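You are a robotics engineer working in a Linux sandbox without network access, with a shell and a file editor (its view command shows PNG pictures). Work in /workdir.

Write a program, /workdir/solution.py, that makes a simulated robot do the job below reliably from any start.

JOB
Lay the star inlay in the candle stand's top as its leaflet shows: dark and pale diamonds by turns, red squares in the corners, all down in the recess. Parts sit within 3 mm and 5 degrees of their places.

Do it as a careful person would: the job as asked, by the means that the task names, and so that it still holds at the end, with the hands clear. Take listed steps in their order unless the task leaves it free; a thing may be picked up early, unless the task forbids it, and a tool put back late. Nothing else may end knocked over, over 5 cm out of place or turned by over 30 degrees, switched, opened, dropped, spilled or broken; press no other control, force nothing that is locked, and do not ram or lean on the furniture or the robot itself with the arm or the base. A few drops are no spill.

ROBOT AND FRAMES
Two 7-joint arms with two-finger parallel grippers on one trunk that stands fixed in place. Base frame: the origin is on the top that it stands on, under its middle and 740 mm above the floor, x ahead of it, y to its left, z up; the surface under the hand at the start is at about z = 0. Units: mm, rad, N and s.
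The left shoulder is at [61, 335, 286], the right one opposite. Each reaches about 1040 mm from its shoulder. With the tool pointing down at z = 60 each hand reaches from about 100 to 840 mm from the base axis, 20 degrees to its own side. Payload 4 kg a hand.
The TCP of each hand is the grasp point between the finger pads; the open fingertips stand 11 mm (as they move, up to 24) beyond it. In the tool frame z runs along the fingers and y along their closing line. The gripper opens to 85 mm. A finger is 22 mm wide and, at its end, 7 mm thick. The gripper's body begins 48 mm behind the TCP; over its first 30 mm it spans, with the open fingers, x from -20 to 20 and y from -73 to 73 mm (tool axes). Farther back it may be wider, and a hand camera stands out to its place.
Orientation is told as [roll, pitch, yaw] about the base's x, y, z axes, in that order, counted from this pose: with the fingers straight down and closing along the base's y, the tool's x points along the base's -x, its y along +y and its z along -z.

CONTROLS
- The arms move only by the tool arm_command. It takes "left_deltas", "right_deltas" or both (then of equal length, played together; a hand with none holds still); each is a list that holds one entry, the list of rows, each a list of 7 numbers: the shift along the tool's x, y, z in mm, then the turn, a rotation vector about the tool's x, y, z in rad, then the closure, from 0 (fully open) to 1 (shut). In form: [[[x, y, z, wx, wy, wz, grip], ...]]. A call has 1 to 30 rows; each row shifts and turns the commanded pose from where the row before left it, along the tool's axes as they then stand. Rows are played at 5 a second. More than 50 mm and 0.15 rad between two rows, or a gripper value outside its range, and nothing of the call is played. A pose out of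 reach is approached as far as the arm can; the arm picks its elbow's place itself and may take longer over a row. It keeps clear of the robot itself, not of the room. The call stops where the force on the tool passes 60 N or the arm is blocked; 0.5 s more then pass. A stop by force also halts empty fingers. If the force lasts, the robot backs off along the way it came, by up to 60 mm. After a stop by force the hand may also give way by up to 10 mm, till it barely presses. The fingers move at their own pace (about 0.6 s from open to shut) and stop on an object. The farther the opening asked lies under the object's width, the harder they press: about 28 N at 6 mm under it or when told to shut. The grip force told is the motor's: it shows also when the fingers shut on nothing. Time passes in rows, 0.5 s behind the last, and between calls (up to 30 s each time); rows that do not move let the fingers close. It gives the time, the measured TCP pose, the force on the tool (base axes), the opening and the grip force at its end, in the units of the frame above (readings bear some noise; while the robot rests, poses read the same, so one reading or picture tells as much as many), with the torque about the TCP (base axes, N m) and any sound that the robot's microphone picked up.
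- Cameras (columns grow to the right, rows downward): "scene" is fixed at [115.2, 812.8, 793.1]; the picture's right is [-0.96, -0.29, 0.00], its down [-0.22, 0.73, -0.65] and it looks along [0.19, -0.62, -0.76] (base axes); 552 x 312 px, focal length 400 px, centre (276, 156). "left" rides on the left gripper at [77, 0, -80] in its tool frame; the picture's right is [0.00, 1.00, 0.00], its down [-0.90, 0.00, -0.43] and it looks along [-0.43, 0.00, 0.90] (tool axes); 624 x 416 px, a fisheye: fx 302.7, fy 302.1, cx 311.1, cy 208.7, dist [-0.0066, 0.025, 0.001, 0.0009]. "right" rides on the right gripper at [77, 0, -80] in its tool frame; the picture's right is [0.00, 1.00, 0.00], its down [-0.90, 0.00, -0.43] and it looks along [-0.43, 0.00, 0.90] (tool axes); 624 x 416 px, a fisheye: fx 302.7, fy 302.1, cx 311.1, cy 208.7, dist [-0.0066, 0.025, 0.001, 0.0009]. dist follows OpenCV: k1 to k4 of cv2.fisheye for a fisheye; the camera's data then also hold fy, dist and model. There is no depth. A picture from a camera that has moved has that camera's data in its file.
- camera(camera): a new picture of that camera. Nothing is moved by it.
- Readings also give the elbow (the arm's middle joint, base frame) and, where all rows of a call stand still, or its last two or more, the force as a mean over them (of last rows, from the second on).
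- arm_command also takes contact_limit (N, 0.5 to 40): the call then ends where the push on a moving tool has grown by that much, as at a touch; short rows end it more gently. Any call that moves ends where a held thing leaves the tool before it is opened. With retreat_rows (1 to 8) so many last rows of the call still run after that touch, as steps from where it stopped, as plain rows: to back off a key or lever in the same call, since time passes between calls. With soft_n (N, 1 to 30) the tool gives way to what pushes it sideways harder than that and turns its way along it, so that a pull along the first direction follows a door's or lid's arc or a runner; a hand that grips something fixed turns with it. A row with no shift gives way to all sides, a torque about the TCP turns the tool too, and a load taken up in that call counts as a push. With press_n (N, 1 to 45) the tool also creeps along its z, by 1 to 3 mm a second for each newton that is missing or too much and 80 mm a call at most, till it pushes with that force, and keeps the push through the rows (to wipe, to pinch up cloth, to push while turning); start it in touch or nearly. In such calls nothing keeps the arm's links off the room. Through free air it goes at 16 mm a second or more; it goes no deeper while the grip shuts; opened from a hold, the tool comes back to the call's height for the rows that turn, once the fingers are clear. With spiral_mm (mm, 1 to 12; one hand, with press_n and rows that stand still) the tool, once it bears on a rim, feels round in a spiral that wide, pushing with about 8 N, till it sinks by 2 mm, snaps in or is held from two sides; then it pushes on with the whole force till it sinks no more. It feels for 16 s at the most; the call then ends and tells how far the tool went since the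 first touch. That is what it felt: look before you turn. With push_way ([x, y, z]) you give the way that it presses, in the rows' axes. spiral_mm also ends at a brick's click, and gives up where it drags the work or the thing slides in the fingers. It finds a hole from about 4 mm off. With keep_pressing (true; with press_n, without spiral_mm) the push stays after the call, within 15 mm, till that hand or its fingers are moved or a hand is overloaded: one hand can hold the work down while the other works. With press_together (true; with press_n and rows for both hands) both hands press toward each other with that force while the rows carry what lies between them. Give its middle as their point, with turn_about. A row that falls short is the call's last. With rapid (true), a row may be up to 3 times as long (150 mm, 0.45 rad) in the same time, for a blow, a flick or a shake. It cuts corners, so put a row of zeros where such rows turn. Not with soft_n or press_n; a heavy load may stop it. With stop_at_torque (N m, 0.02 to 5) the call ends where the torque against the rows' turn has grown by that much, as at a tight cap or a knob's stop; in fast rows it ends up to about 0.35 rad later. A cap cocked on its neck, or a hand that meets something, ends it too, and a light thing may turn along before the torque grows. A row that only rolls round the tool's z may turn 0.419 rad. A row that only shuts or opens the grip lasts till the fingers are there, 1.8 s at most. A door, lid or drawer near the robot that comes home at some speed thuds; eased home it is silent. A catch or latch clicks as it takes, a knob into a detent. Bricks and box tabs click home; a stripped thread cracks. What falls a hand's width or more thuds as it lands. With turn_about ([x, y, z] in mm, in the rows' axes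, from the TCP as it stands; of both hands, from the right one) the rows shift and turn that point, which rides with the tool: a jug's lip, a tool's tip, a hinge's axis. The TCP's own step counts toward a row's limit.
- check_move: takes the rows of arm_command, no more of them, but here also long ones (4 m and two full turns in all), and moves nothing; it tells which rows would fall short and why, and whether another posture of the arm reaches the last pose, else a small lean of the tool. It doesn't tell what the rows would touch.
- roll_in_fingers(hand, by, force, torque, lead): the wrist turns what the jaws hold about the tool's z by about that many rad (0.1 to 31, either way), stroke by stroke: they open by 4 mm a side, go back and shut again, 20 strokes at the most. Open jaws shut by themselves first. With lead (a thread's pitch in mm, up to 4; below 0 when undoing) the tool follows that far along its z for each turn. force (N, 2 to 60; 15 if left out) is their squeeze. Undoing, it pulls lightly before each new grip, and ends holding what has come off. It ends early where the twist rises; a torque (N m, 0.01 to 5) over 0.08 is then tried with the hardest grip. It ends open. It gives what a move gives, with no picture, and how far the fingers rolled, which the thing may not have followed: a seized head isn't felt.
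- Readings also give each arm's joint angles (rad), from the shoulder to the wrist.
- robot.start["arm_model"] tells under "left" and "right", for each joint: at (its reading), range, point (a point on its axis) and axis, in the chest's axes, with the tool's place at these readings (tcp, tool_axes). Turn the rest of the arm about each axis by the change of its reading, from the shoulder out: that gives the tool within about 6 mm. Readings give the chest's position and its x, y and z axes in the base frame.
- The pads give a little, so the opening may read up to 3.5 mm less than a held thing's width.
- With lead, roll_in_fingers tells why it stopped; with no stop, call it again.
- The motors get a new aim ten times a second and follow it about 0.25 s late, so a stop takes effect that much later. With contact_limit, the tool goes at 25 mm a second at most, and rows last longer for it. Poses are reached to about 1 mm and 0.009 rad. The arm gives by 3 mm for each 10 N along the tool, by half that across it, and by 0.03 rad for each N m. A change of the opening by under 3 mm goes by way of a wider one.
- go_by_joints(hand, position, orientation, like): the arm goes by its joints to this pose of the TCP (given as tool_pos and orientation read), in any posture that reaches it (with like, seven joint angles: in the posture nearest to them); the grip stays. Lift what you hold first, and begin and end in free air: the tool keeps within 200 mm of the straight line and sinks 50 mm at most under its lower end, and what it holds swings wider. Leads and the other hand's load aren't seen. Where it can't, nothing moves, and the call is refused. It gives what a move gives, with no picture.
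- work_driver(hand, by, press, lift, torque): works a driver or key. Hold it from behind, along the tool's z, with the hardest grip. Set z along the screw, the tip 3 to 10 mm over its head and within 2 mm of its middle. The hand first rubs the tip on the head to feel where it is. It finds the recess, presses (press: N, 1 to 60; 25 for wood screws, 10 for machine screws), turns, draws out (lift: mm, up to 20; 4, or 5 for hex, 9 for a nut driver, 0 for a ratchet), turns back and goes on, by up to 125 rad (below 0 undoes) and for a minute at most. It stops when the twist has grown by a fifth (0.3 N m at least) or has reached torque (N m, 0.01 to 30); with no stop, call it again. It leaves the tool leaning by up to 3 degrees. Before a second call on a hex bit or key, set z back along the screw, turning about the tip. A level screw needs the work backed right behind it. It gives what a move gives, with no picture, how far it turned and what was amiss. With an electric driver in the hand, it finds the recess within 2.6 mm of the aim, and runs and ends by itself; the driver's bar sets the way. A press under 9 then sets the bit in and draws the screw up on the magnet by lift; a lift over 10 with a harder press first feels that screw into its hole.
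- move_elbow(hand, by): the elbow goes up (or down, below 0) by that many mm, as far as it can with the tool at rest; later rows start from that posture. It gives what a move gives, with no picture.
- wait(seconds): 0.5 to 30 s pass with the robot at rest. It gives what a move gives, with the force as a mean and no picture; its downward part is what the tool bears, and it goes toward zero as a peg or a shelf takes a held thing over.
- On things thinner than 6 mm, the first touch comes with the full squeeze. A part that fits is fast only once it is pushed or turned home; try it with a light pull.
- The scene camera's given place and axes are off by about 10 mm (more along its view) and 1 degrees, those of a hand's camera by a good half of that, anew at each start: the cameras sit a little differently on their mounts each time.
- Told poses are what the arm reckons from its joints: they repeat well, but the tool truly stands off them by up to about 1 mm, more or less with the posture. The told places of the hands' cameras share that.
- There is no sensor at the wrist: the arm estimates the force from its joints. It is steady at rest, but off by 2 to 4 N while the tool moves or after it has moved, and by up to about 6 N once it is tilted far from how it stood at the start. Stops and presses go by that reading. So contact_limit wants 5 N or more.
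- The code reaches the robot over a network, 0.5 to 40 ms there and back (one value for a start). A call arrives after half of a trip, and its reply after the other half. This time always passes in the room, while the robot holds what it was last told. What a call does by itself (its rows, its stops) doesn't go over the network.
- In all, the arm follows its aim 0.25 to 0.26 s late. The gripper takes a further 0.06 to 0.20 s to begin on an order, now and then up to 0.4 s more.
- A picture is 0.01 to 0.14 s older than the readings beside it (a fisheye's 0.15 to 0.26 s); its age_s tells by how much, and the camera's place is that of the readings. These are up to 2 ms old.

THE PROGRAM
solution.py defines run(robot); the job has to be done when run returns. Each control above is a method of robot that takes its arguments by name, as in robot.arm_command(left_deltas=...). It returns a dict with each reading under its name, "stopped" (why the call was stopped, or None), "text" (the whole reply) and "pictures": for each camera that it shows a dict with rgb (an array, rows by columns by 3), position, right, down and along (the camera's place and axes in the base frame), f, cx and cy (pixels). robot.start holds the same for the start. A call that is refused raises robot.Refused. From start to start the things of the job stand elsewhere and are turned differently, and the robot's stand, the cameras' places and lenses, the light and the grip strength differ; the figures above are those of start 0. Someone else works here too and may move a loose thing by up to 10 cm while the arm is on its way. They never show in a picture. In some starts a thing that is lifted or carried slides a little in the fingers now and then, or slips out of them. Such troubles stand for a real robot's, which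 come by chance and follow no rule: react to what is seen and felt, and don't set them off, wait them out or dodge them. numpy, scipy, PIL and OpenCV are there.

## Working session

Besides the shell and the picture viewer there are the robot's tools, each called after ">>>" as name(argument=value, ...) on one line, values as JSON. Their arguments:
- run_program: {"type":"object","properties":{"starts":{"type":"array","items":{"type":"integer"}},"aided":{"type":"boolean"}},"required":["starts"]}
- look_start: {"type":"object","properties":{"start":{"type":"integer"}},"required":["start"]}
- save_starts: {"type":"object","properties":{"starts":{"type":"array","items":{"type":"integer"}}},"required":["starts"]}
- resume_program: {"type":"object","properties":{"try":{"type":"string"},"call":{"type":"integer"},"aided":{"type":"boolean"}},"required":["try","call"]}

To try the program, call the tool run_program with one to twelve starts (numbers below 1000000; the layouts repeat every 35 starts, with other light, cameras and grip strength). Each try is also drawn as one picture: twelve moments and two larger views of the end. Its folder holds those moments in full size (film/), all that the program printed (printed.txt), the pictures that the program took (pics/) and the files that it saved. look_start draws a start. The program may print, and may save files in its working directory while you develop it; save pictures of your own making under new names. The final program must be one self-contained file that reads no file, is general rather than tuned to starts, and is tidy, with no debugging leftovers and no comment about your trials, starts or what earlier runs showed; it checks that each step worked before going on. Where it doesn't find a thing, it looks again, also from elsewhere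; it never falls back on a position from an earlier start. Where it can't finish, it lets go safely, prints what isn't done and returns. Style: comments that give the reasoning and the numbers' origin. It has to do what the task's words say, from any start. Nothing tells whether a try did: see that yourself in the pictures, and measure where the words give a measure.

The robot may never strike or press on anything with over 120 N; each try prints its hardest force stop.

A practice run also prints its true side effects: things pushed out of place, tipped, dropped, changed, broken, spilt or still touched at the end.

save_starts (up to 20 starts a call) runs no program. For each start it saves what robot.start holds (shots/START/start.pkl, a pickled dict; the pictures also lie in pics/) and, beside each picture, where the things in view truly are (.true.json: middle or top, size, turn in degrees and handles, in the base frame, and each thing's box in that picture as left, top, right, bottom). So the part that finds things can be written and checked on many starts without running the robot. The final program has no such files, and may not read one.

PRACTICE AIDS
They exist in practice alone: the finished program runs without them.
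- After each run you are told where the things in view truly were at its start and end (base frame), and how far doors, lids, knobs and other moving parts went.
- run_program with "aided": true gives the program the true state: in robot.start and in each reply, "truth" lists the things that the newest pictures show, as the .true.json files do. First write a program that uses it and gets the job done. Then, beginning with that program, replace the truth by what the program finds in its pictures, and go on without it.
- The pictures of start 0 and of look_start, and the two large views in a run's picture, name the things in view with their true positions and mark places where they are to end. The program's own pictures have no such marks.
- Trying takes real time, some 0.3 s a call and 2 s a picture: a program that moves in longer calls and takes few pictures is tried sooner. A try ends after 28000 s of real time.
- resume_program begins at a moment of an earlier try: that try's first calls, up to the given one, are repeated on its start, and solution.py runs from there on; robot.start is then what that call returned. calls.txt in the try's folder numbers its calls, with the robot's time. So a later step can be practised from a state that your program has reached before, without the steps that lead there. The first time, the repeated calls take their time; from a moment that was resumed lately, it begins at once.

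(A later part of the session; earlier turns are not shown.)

View /workdir/view/a.png

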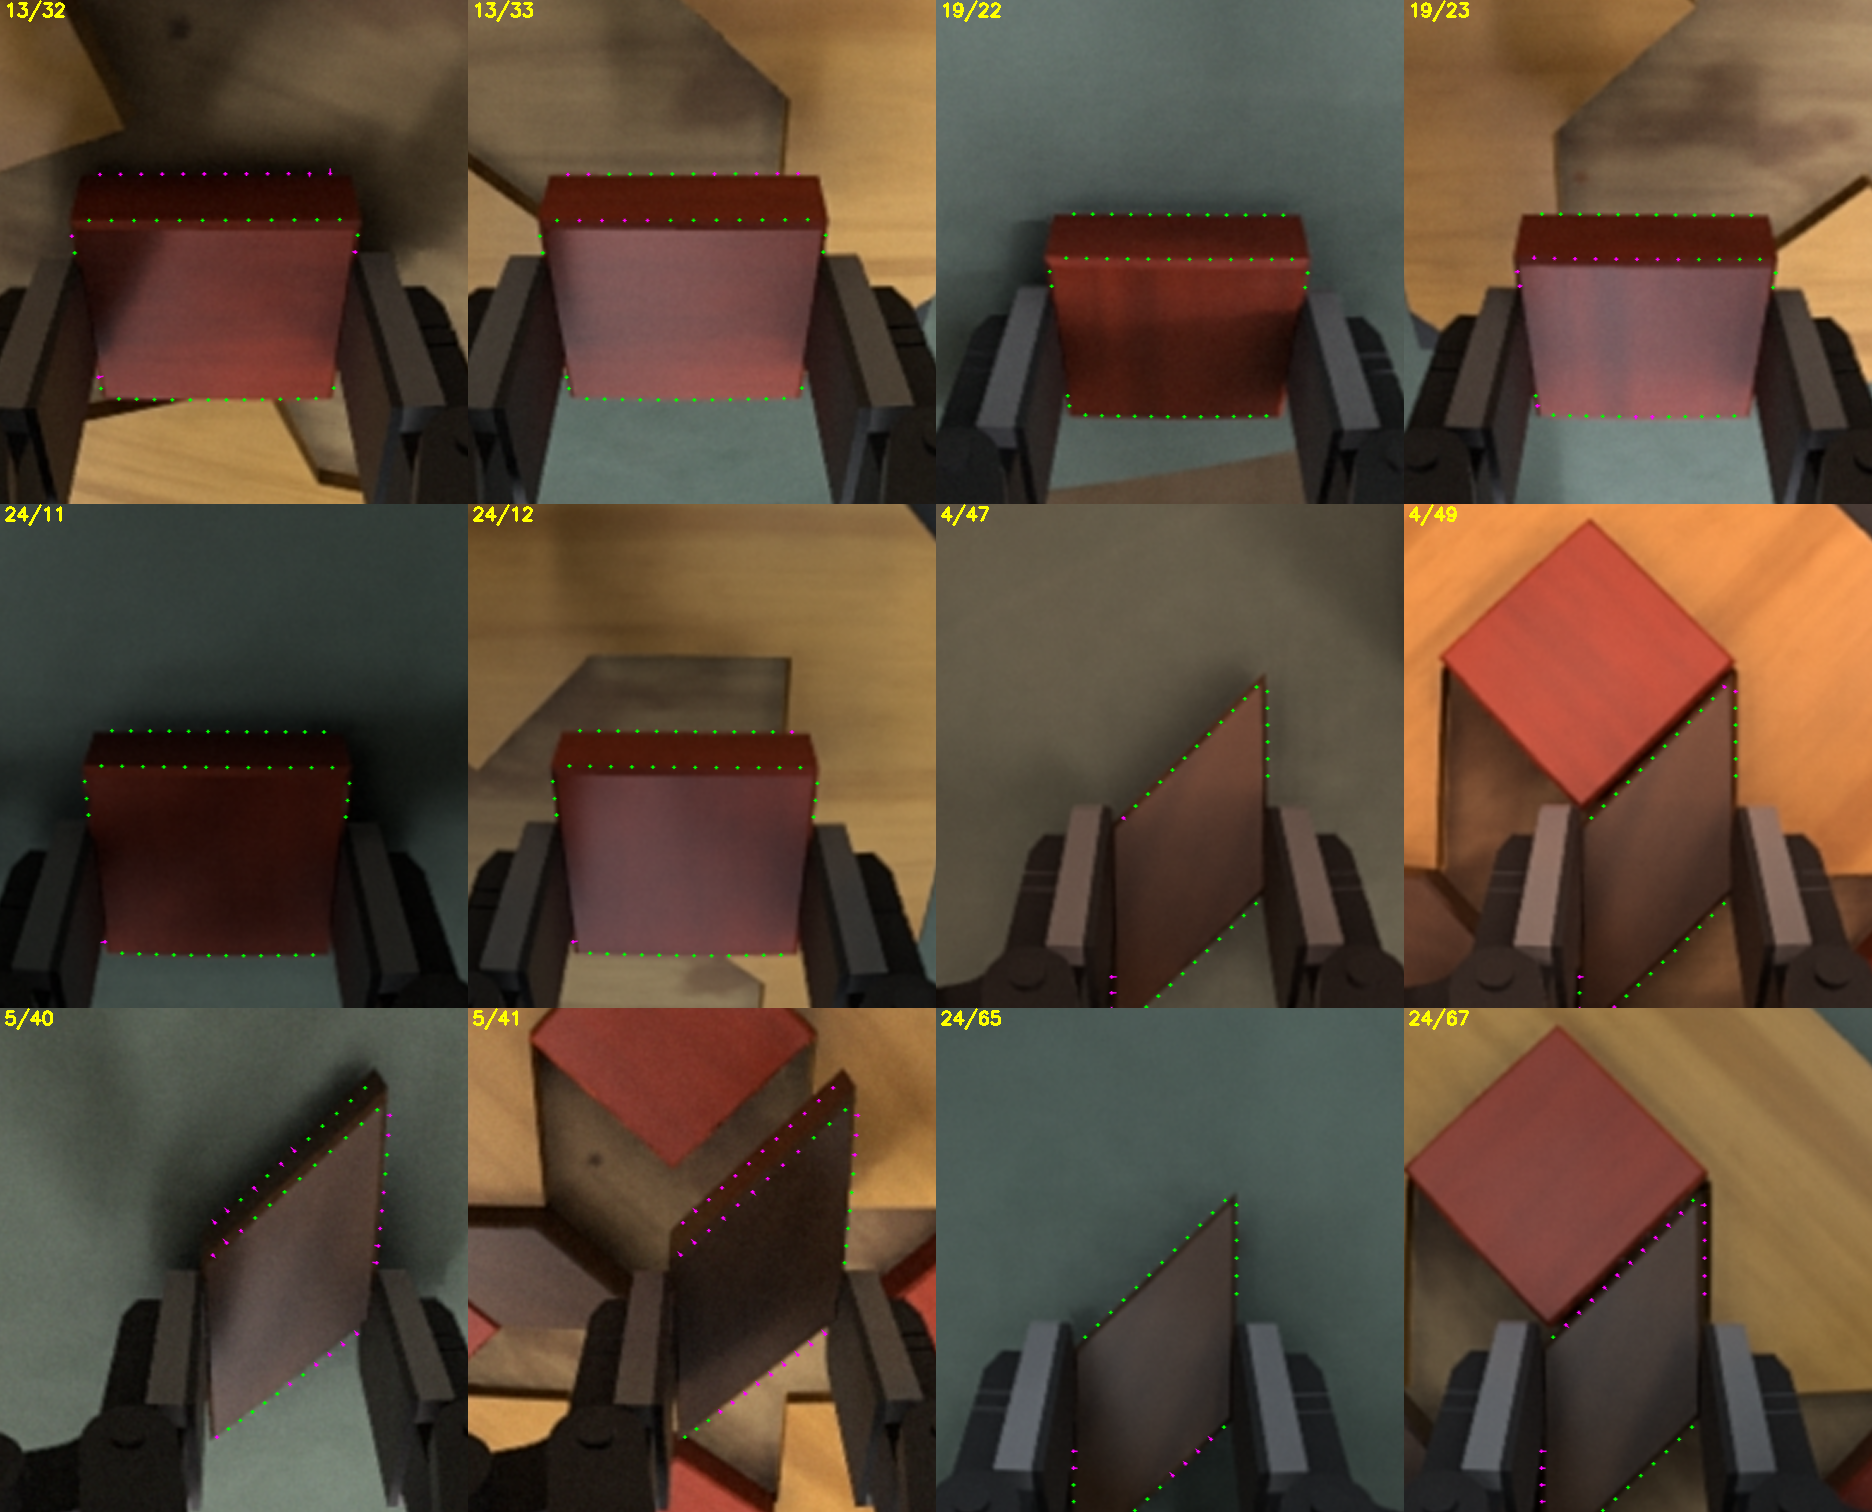

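```bash
cd /workdir && grep -v '^$' runs/012_start5/printed.txt | grep -E "PLAN|hold|picked|unmoved|Looking|STOP|TROUBLE|SLOT [4-7]" | cut -c1-190 | tail -42; python3 dev/show.py runs/012_start5 39 40 51 52 58 59 -n 3 -s 3 -c 210,140,420,350 -p
```

```text
 184.6   unmoved 0.72
 190.7 PLAN red (446.6 212.5 12.4 y80.3 t0.0) slot 2 cost 1.3 tilt 10 open 52 q [ 0.45  0.57  0.    1.92  0.26  0.71 -2.05]
Looking again: a red square is no longer where it was.
 218.2 PLAN red (407.8 121.3 12.7 y78.3 t0.0) slot 2 cost 1.7 tilt 10 open 52 q [ 0.28  0.69 -0.33  1.73  0.18  0.93  2.67]
 238.3   hold True moved [-0.3  0.4 -0.1] yaw -0.2 sup 1.00 n41 tell 36 at [ 0.74 -0.02 18.12]
 240.1   picked 2 w 41.1 34.1
 246.5   unmoved 1.00
 250.0   unmoved 1.00
 261.3 PLAN dark (164.1 716.1 13.0 y0.8 t0.0) slot 5 cost 1.1 tilt 0 open 40 q [-1.3   0.54  0.    1.96  0.    0.64  0.89]
 274.6   hold True moved [0.27 0.29 0.03] yaw 1.0 sup 0.84 n38 tell 30 at [-6.46 -0.25 16.57]
 276.3   picked 5 w 29.1 32.9
 280.3   unmoved 0.80
 283.8   unmoved 0.87
 291.4   SLOT 5 True exp [1.28 0.04] 0.0 col 1.0 | [2.17 0.74 0.  ] [-0.   0.  -1.2] s0.94 n17
 291.4 PLAN dark (304.1 689.5 12.8 y175.8 t0.0) slot 4 cost 0.9 tilt 0 open 40 q [-0.99  0.58  0.    1.88  0.    0.68  0.67]
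 303.0   hold True moved [-0.71 -0.69  0.01] yaw -0.7 sup 0.64 n29 tell 32 at [ 7.09 -0.87 16.87]
 304.7   picked 4 w 29.1 34.0
 309.1   unmoved 0.53
Looking again: the dark diamond has slid in the fingers.
 324.4   SLOT 5 True exp [2.26 0.76] -1.2 col 1.0 | [1.74 1.33 0.  ] [-0.  -0.   0.3] s0.88 n37 | [1.4  1.15 0.91] [-4.  -2.3 -0.4] s1.00 n38
 340.6 PLAN dark (386.1 264.5 12.6 y87.4 t0.0) slot 7 cost 1.3 tilt 0 open 40 q [0.17 0.43 0.   2.2  0.   0.51 1.05]
 354.8   hold True moved [-0.03  0.25 -0.01] yaw 0.1 sup 0.89 n41 tell 32 at [ 6.74  0.22 16.85]
 356.5   picked 7 w 29.1 33.9
 360.3   unmoved 0.59
 363.9   unmoved 0.62
 376.6   SLOT 7 True exp [1.28 0.04] 0.0 col 1.0 | [ 1.68  0.32 -0.  ] [ 0.  -0.   0.4] s1.00 n18
 376.6 PLAN dark (260.5 719.1 12.9 y-179.8 t0.0) slot 4 cost 1.1 tilt 0 open 40 q [-1.11  0.58  0.    1.87 -0.    0.69  0.71]
 388.0   hold True moved [-0.92 -0.3   0.01] yaw -0.9 sup 0.62 n28 tell 29 at [ 6.98 -0.61 16.36]
 389.7   picked 4 w 29.1 33.7
 394.9   unmoved 0.52
Looking again: the dark diamond has slid in the fingers.
 410.1   SLOT 5 False exp [1.74 1.33] 0.3 col 1.0 | [1.54 1.39 0.  ] [-0.  -0.   0.5] s0.90 n38 | [1.2  1.19 0.89] [-3.6 -2.7 -0.4] s0.97 n37
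 410.1   SLOT 7 True exp [1.72 0.33] 0.4 col 1.0 | [ 2.05  0.25 -0.  ] [-0.   0.   0.1] s0.77 n24 | [ 1.54 -0.06 -1.31] [-0.7 -0.2 -0.1] s0.84 n26
 426.3 PLAN dark (317.7 528.1 32.5 y110.1 t8.4) slot 4 cost 3.0 tilt 0 open 40 q [-0.64  0.3  -0.    2.36  0.01  0.34  1.46]
 438.6   hold True moved [ 0.03 -0.6   0.  ] yaw -2.4 sup 0.63 n27 tell 23 at [-7.2  -0.94 16.84]
 440.3   picked None w 29.7 35.7
 448.9 STOP stopped in row 14 (left hand): the force on the tool changed by as much as was asked; the commanded pose now lies on the row's line, as far along as the tool got (423.3 253.3 31.
 451.7 PLAN dark (420.1 258.9 12.4 y90.6 t0.0) slot 4 cost 1.0 tilt 0 open 40 q [ 0.17  0.48  0.    2.1  -0.    0.56  0.99]
 460.9   hold True moved [ 0.09  0.12 -0.02] yaw 0.6 sup 0.94 n44 tell 33 at [ 7.2   0.15 17.13]
 462.6   picked 4 w 29.1 32.8
 468.5   unmoved 0.55
Looking again: the dark diamond has slid in the fingers.
```

View /workdir/view/a.png

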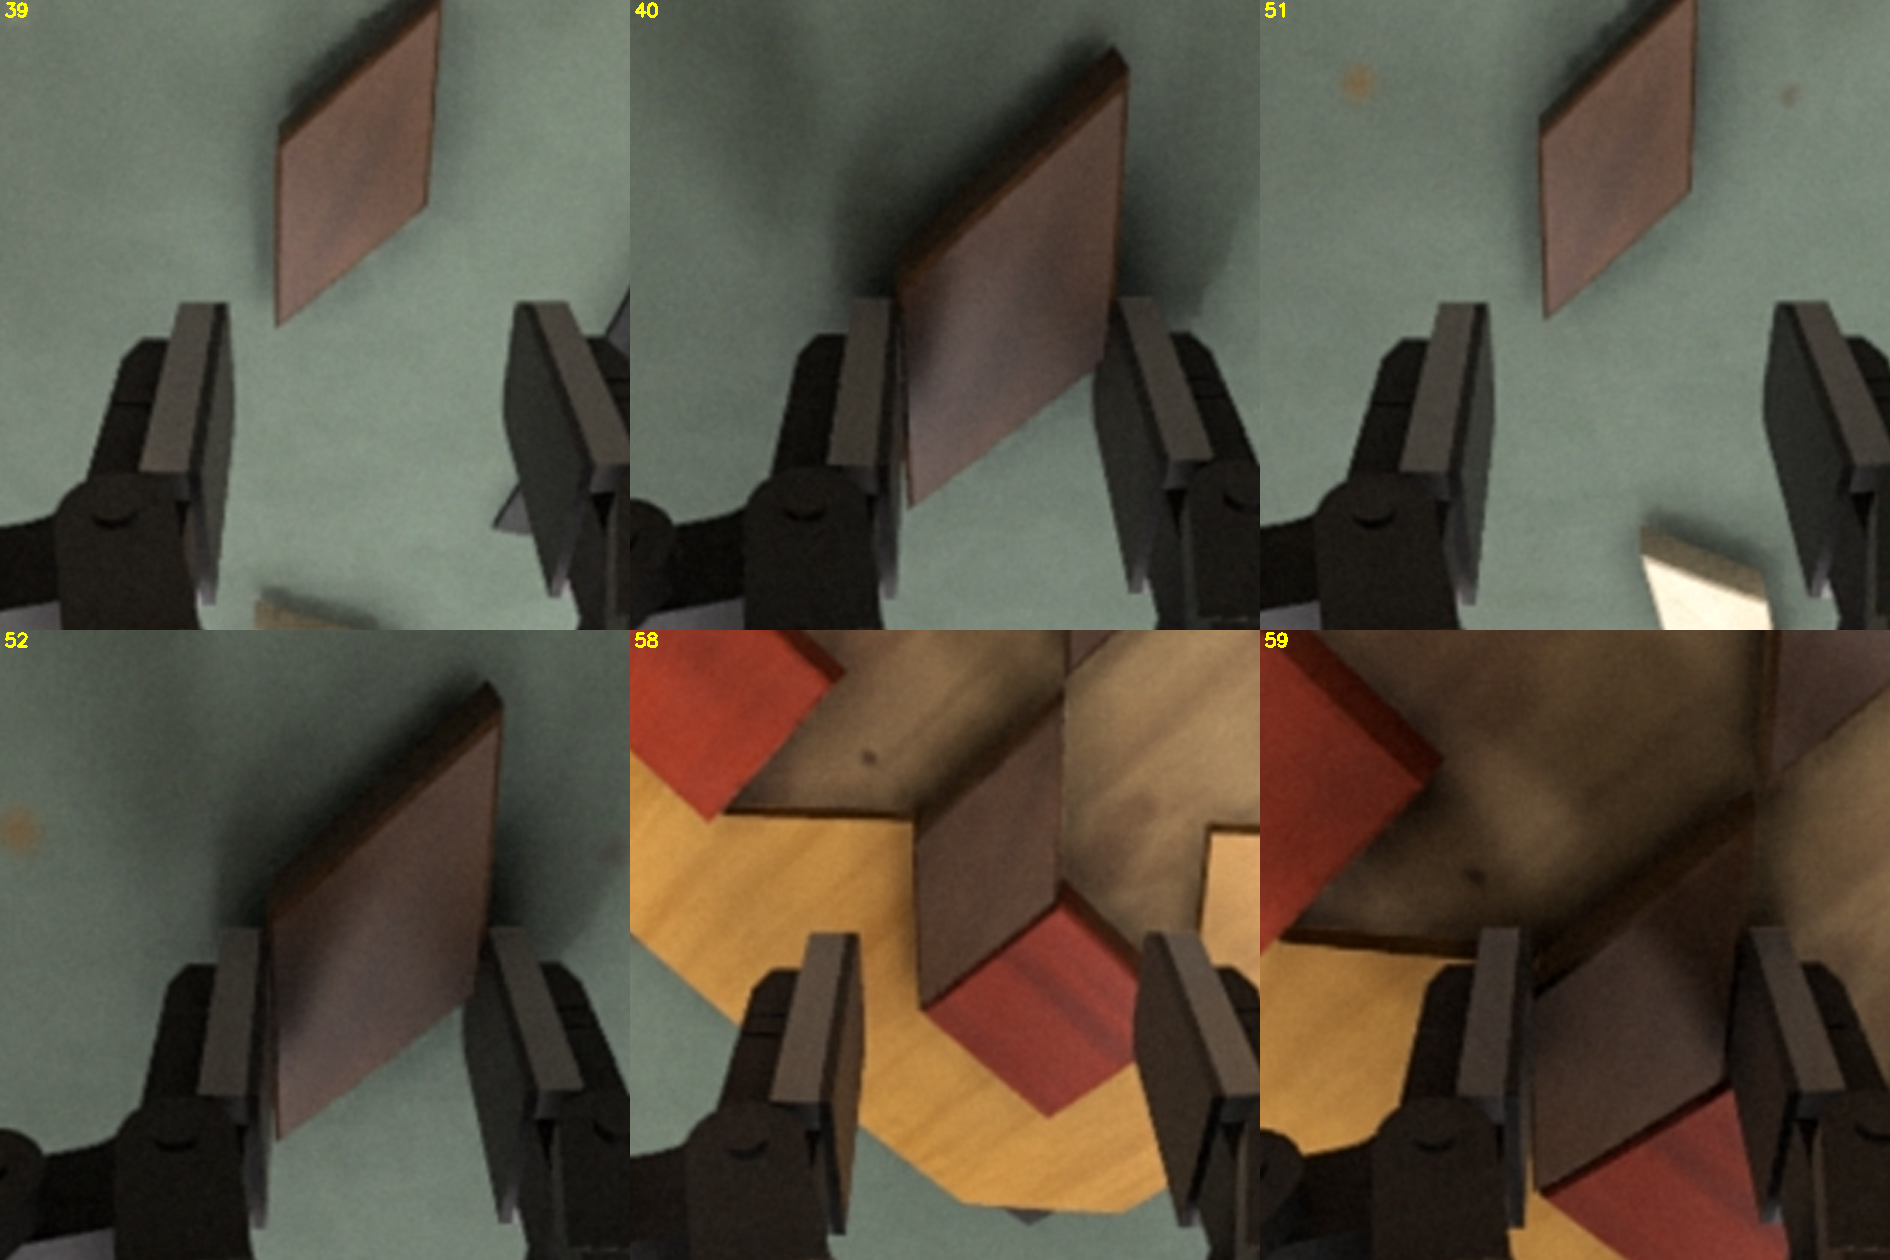

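```bash
cd /workdir; wc -l dev/src/*.py; cat dev/src/a_geometry.py
```

```text
  165 dev/src/a_geometry.py
  542 dev/src/b_vision.py
  115 dev/src/c_arm.py
  105 dev/src/d_hand.py
  164 dev/src/e_room.py
  126 dev/src/f_grips.py
  224 dev/src/g_work.py
  543 dev/src/h_job.py
 1984 total
import itertools

import cv2
import numpy as np
from scipy import ndimage, optimize
from scipy.spatial.transform import Rotation

# --------------------------------------------------------------------------------------
# Geometry. Lengths are in mm, angles in rad, poses are 4 x 4 matrices.
# --------------------------------------------------------------------------------------

UP = np.array([0.0, 0.0, 1.0])
TOOL_DOWN = np.diag([-1.0, 1.0, -1.0])      # the tool's axes at roll = pitch = yaw = 0


def pose(place=(0, 0, 0), axes=None):
    T = np.eye(4)
    T[:3, 3] = place
    if axes is not None:
        T[:3, :3] = axes
    return T


def turn(vector):
    return Rotation.from_rotvec(vector).as_matrix()


def flat_pose(x, y, z, yaw):
    return pose((x, y, z), turn(yaw * UP))


def inverse(T):
    return pose(-T[:3, :3].T @ T[:3, 3], T[:3, :3].T)


def carry(T, points):
    return np.asarray(points, float) @ T[:3, :3].T + T[:3, 3]


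def raised(T, by):
    return pose(by * UP) @ T


def nudged(T, step):
    """T shifted by step[:3] and turned by step[3:], both in its own axes."""
    return T @ pose(step[:3], turn(step[3:]))


def step_between(A, B):
    """The step that nudges A into B."""
    D = inverse(A) @ B
    return np.r_[D[:3, 3], Rotation.from_matrix(D[:3, :3]).as_rotvec()]


def yaw_of(T):
    return np.arctan2(T[1, 0], T[0, 0])


def tilt_of(T):
    return np.arccos(np.clip(T[2, 2], -1, 1))


def wrap(angle, period=2 * np.pi):
    return (angle + period / 2) % period - period / 2


def length(vectors):
    return np.linalg.norm(vectors, axis=-1)


def unit(vectors):
    return vectors / (length(vectors)[..., None] + 1e-12)


def fourfold(points):
    """The points and their copies after one, two and three quarter turns."""
    z = np.array([complex(*p) for p in points])
    z = np.concatenate([z * 1j ** k for k in range(4)])
    return np.c_[z.real, z.imag]


class Prism:
    """An upright convex prism. Its frame lies in the middle of its top face."""

    def __init__(self, corners, height, period=2 * np.pi):
        self.corners = np.array(corners, float)             # counter-clockwise
        self.height = height
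        self.period = period                                # the turn that maps it on itself
        sides = unit(np.roll(self.corners, -1, 0) - self.corners)
        self.normals = np.c_[sides[:, 1], -sides[:, 0]]
        self.offsets = (self.normals * self.corners).sum(1)

    def outside(self, points):
        """How far points (own frame) lie outside the outline, seen from above."""
        return (np.asarray(points)[..., :2] @ self.normals.T - self.offsets).max(-1)

    def outline(self, count, margin=0.0, z=0.0):
        """count points on each side, and the outward normals there."""
        return outline_points(self.corners, count, margin, z)

    def vertices(self):
        flat = np.c_[self.corners, np.zeros(len(self.corners))]
        return np.vstack([flat, flat - self.height * UP])

    def hides(self, T, eye, points, grow=0.0):
        """Which points the prism, standing at T, hides from the eye."""
        back = inverse(T)
        eye, points = carry(back, eye), carry(back, points)
        planes = np.vstack([np.c_[self.normals, np.zeros(len(self.normals))], UP, -UP])
        room = np.r_[self.offsets, 0, self.height] + grow - planes @ eye
        rate = (points - eye) @ planes.T
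        rate[np.abs(rate) < 1e-9] = 1e-9
        t = room / rate
        enters = np.where(rate < 0, t, 0).max(1)
        leaves = np.where(rate > 0, t, 1).min(1)
        return enters < np.minimum(leaves, 1)


def outline_points(corners, count, margin=0.0, z=0.0):
    ends = np.roll(corners, -1, 0)
    t = np.linspace(margin, 1 - margin, count)[None, :, None]
    points = (corners[:, None] * (1 - t) + ends[:, None] * t).reshape(-1, 2)
    sides = unit(ends - corners)
    normals = np.repeat(np.c_[sides[:, 1], -sides[:, 0], 0 * sides[:, 0]], count, 0)
    return np.c_[points, np.full(len(points), z)], normals


def block(x, y, height):
    """A box with these half widths."""
    return Prism([(x, -y), (x, y), (-x, y), (-x, -y)], height)


# The work, as measured in the hand cameras and by touch. The star is drawn on a grid of
# 45-degree rhombi; each part is cut a little under its cell, the recess a little over.
GRID = 42.0
PART_PLAY = 0.3
WALL_PLAY = 0.5
THICKNESS = 13.0
BEVEL = 0.8                                 # on the parts' upper and lower edges
RECESS_DEPTH = 5.0
RIM_HEIGHT = 24.0                           # above the bench: the top lies on a 3 mm pad
HALF_DIAGONAL = GRID / np.sqrt(2)
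EIGHTH = np.pi / 8

SQUARE_WIDTH = GRID - 2 * PART_PLAY
DIAMOND_WIDTH = HALF_DIAGONAL - 2 * PART_PLAY           # across two parallel sides
TIP, WAIST = DIAMOND_WIDTH / 2 / np.sin(EIGHTH), DIAMOND_WIDTH / 2 / np.cos(EIGHTH)
SQUARE = Prism(fourfold([(SQUARE_WIDTH / 2, SQUARE_WIDTH / 2)]), THICKNESS, np.pi / 2)
DIAMOND = Prism([(TIP, 0), (0, WAIST), (-TIP, 0), (0, -WAIST)], THICKNESS, np.pi)
SHAPE = {"red": SQUARE, "dark": DIAMOND, "pale": DIAMOND}
WIDTH = {"red": SQUARE_WIDTH, "dark": DIAMOND_WIDTH, "pale": DIAMOND_WIDTH}
NAME = {"red": "red square", "dark": "dark diamond", "pale": "pale diamond"}

TOP = Prism(fourfold([(115, 85), (85, 115)]), 21.0, np.pi / 2)
WALL = GRID + HALF_DIAGONAL + WALL_PLAY
SHOULDER = HALF_DIAGONAL + WALL_PLAY * (1 - np.sqrt(2))
RECESS = fourfold([(GRID + WALL_PLAY * np.sqrt(2), 0), (WALL, SHOULDER), (WALL, WALL),
                   (SHOULDER, WALL)])
LAID = THICKNESS - RECESS_DEPTH             # how far a laid part stands over the rim


def inside_recess(points):
    """How far points (the top's frame) lie inside the recess's wall."""
    x, y = np.abs(points[..., 0]), np.abs(points[..., 1])
    return np.minimum(WALL - np.maximum(x, y), (RECESS[0, 0] - np.abs(x - y)) / np.sqrt(2))
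```

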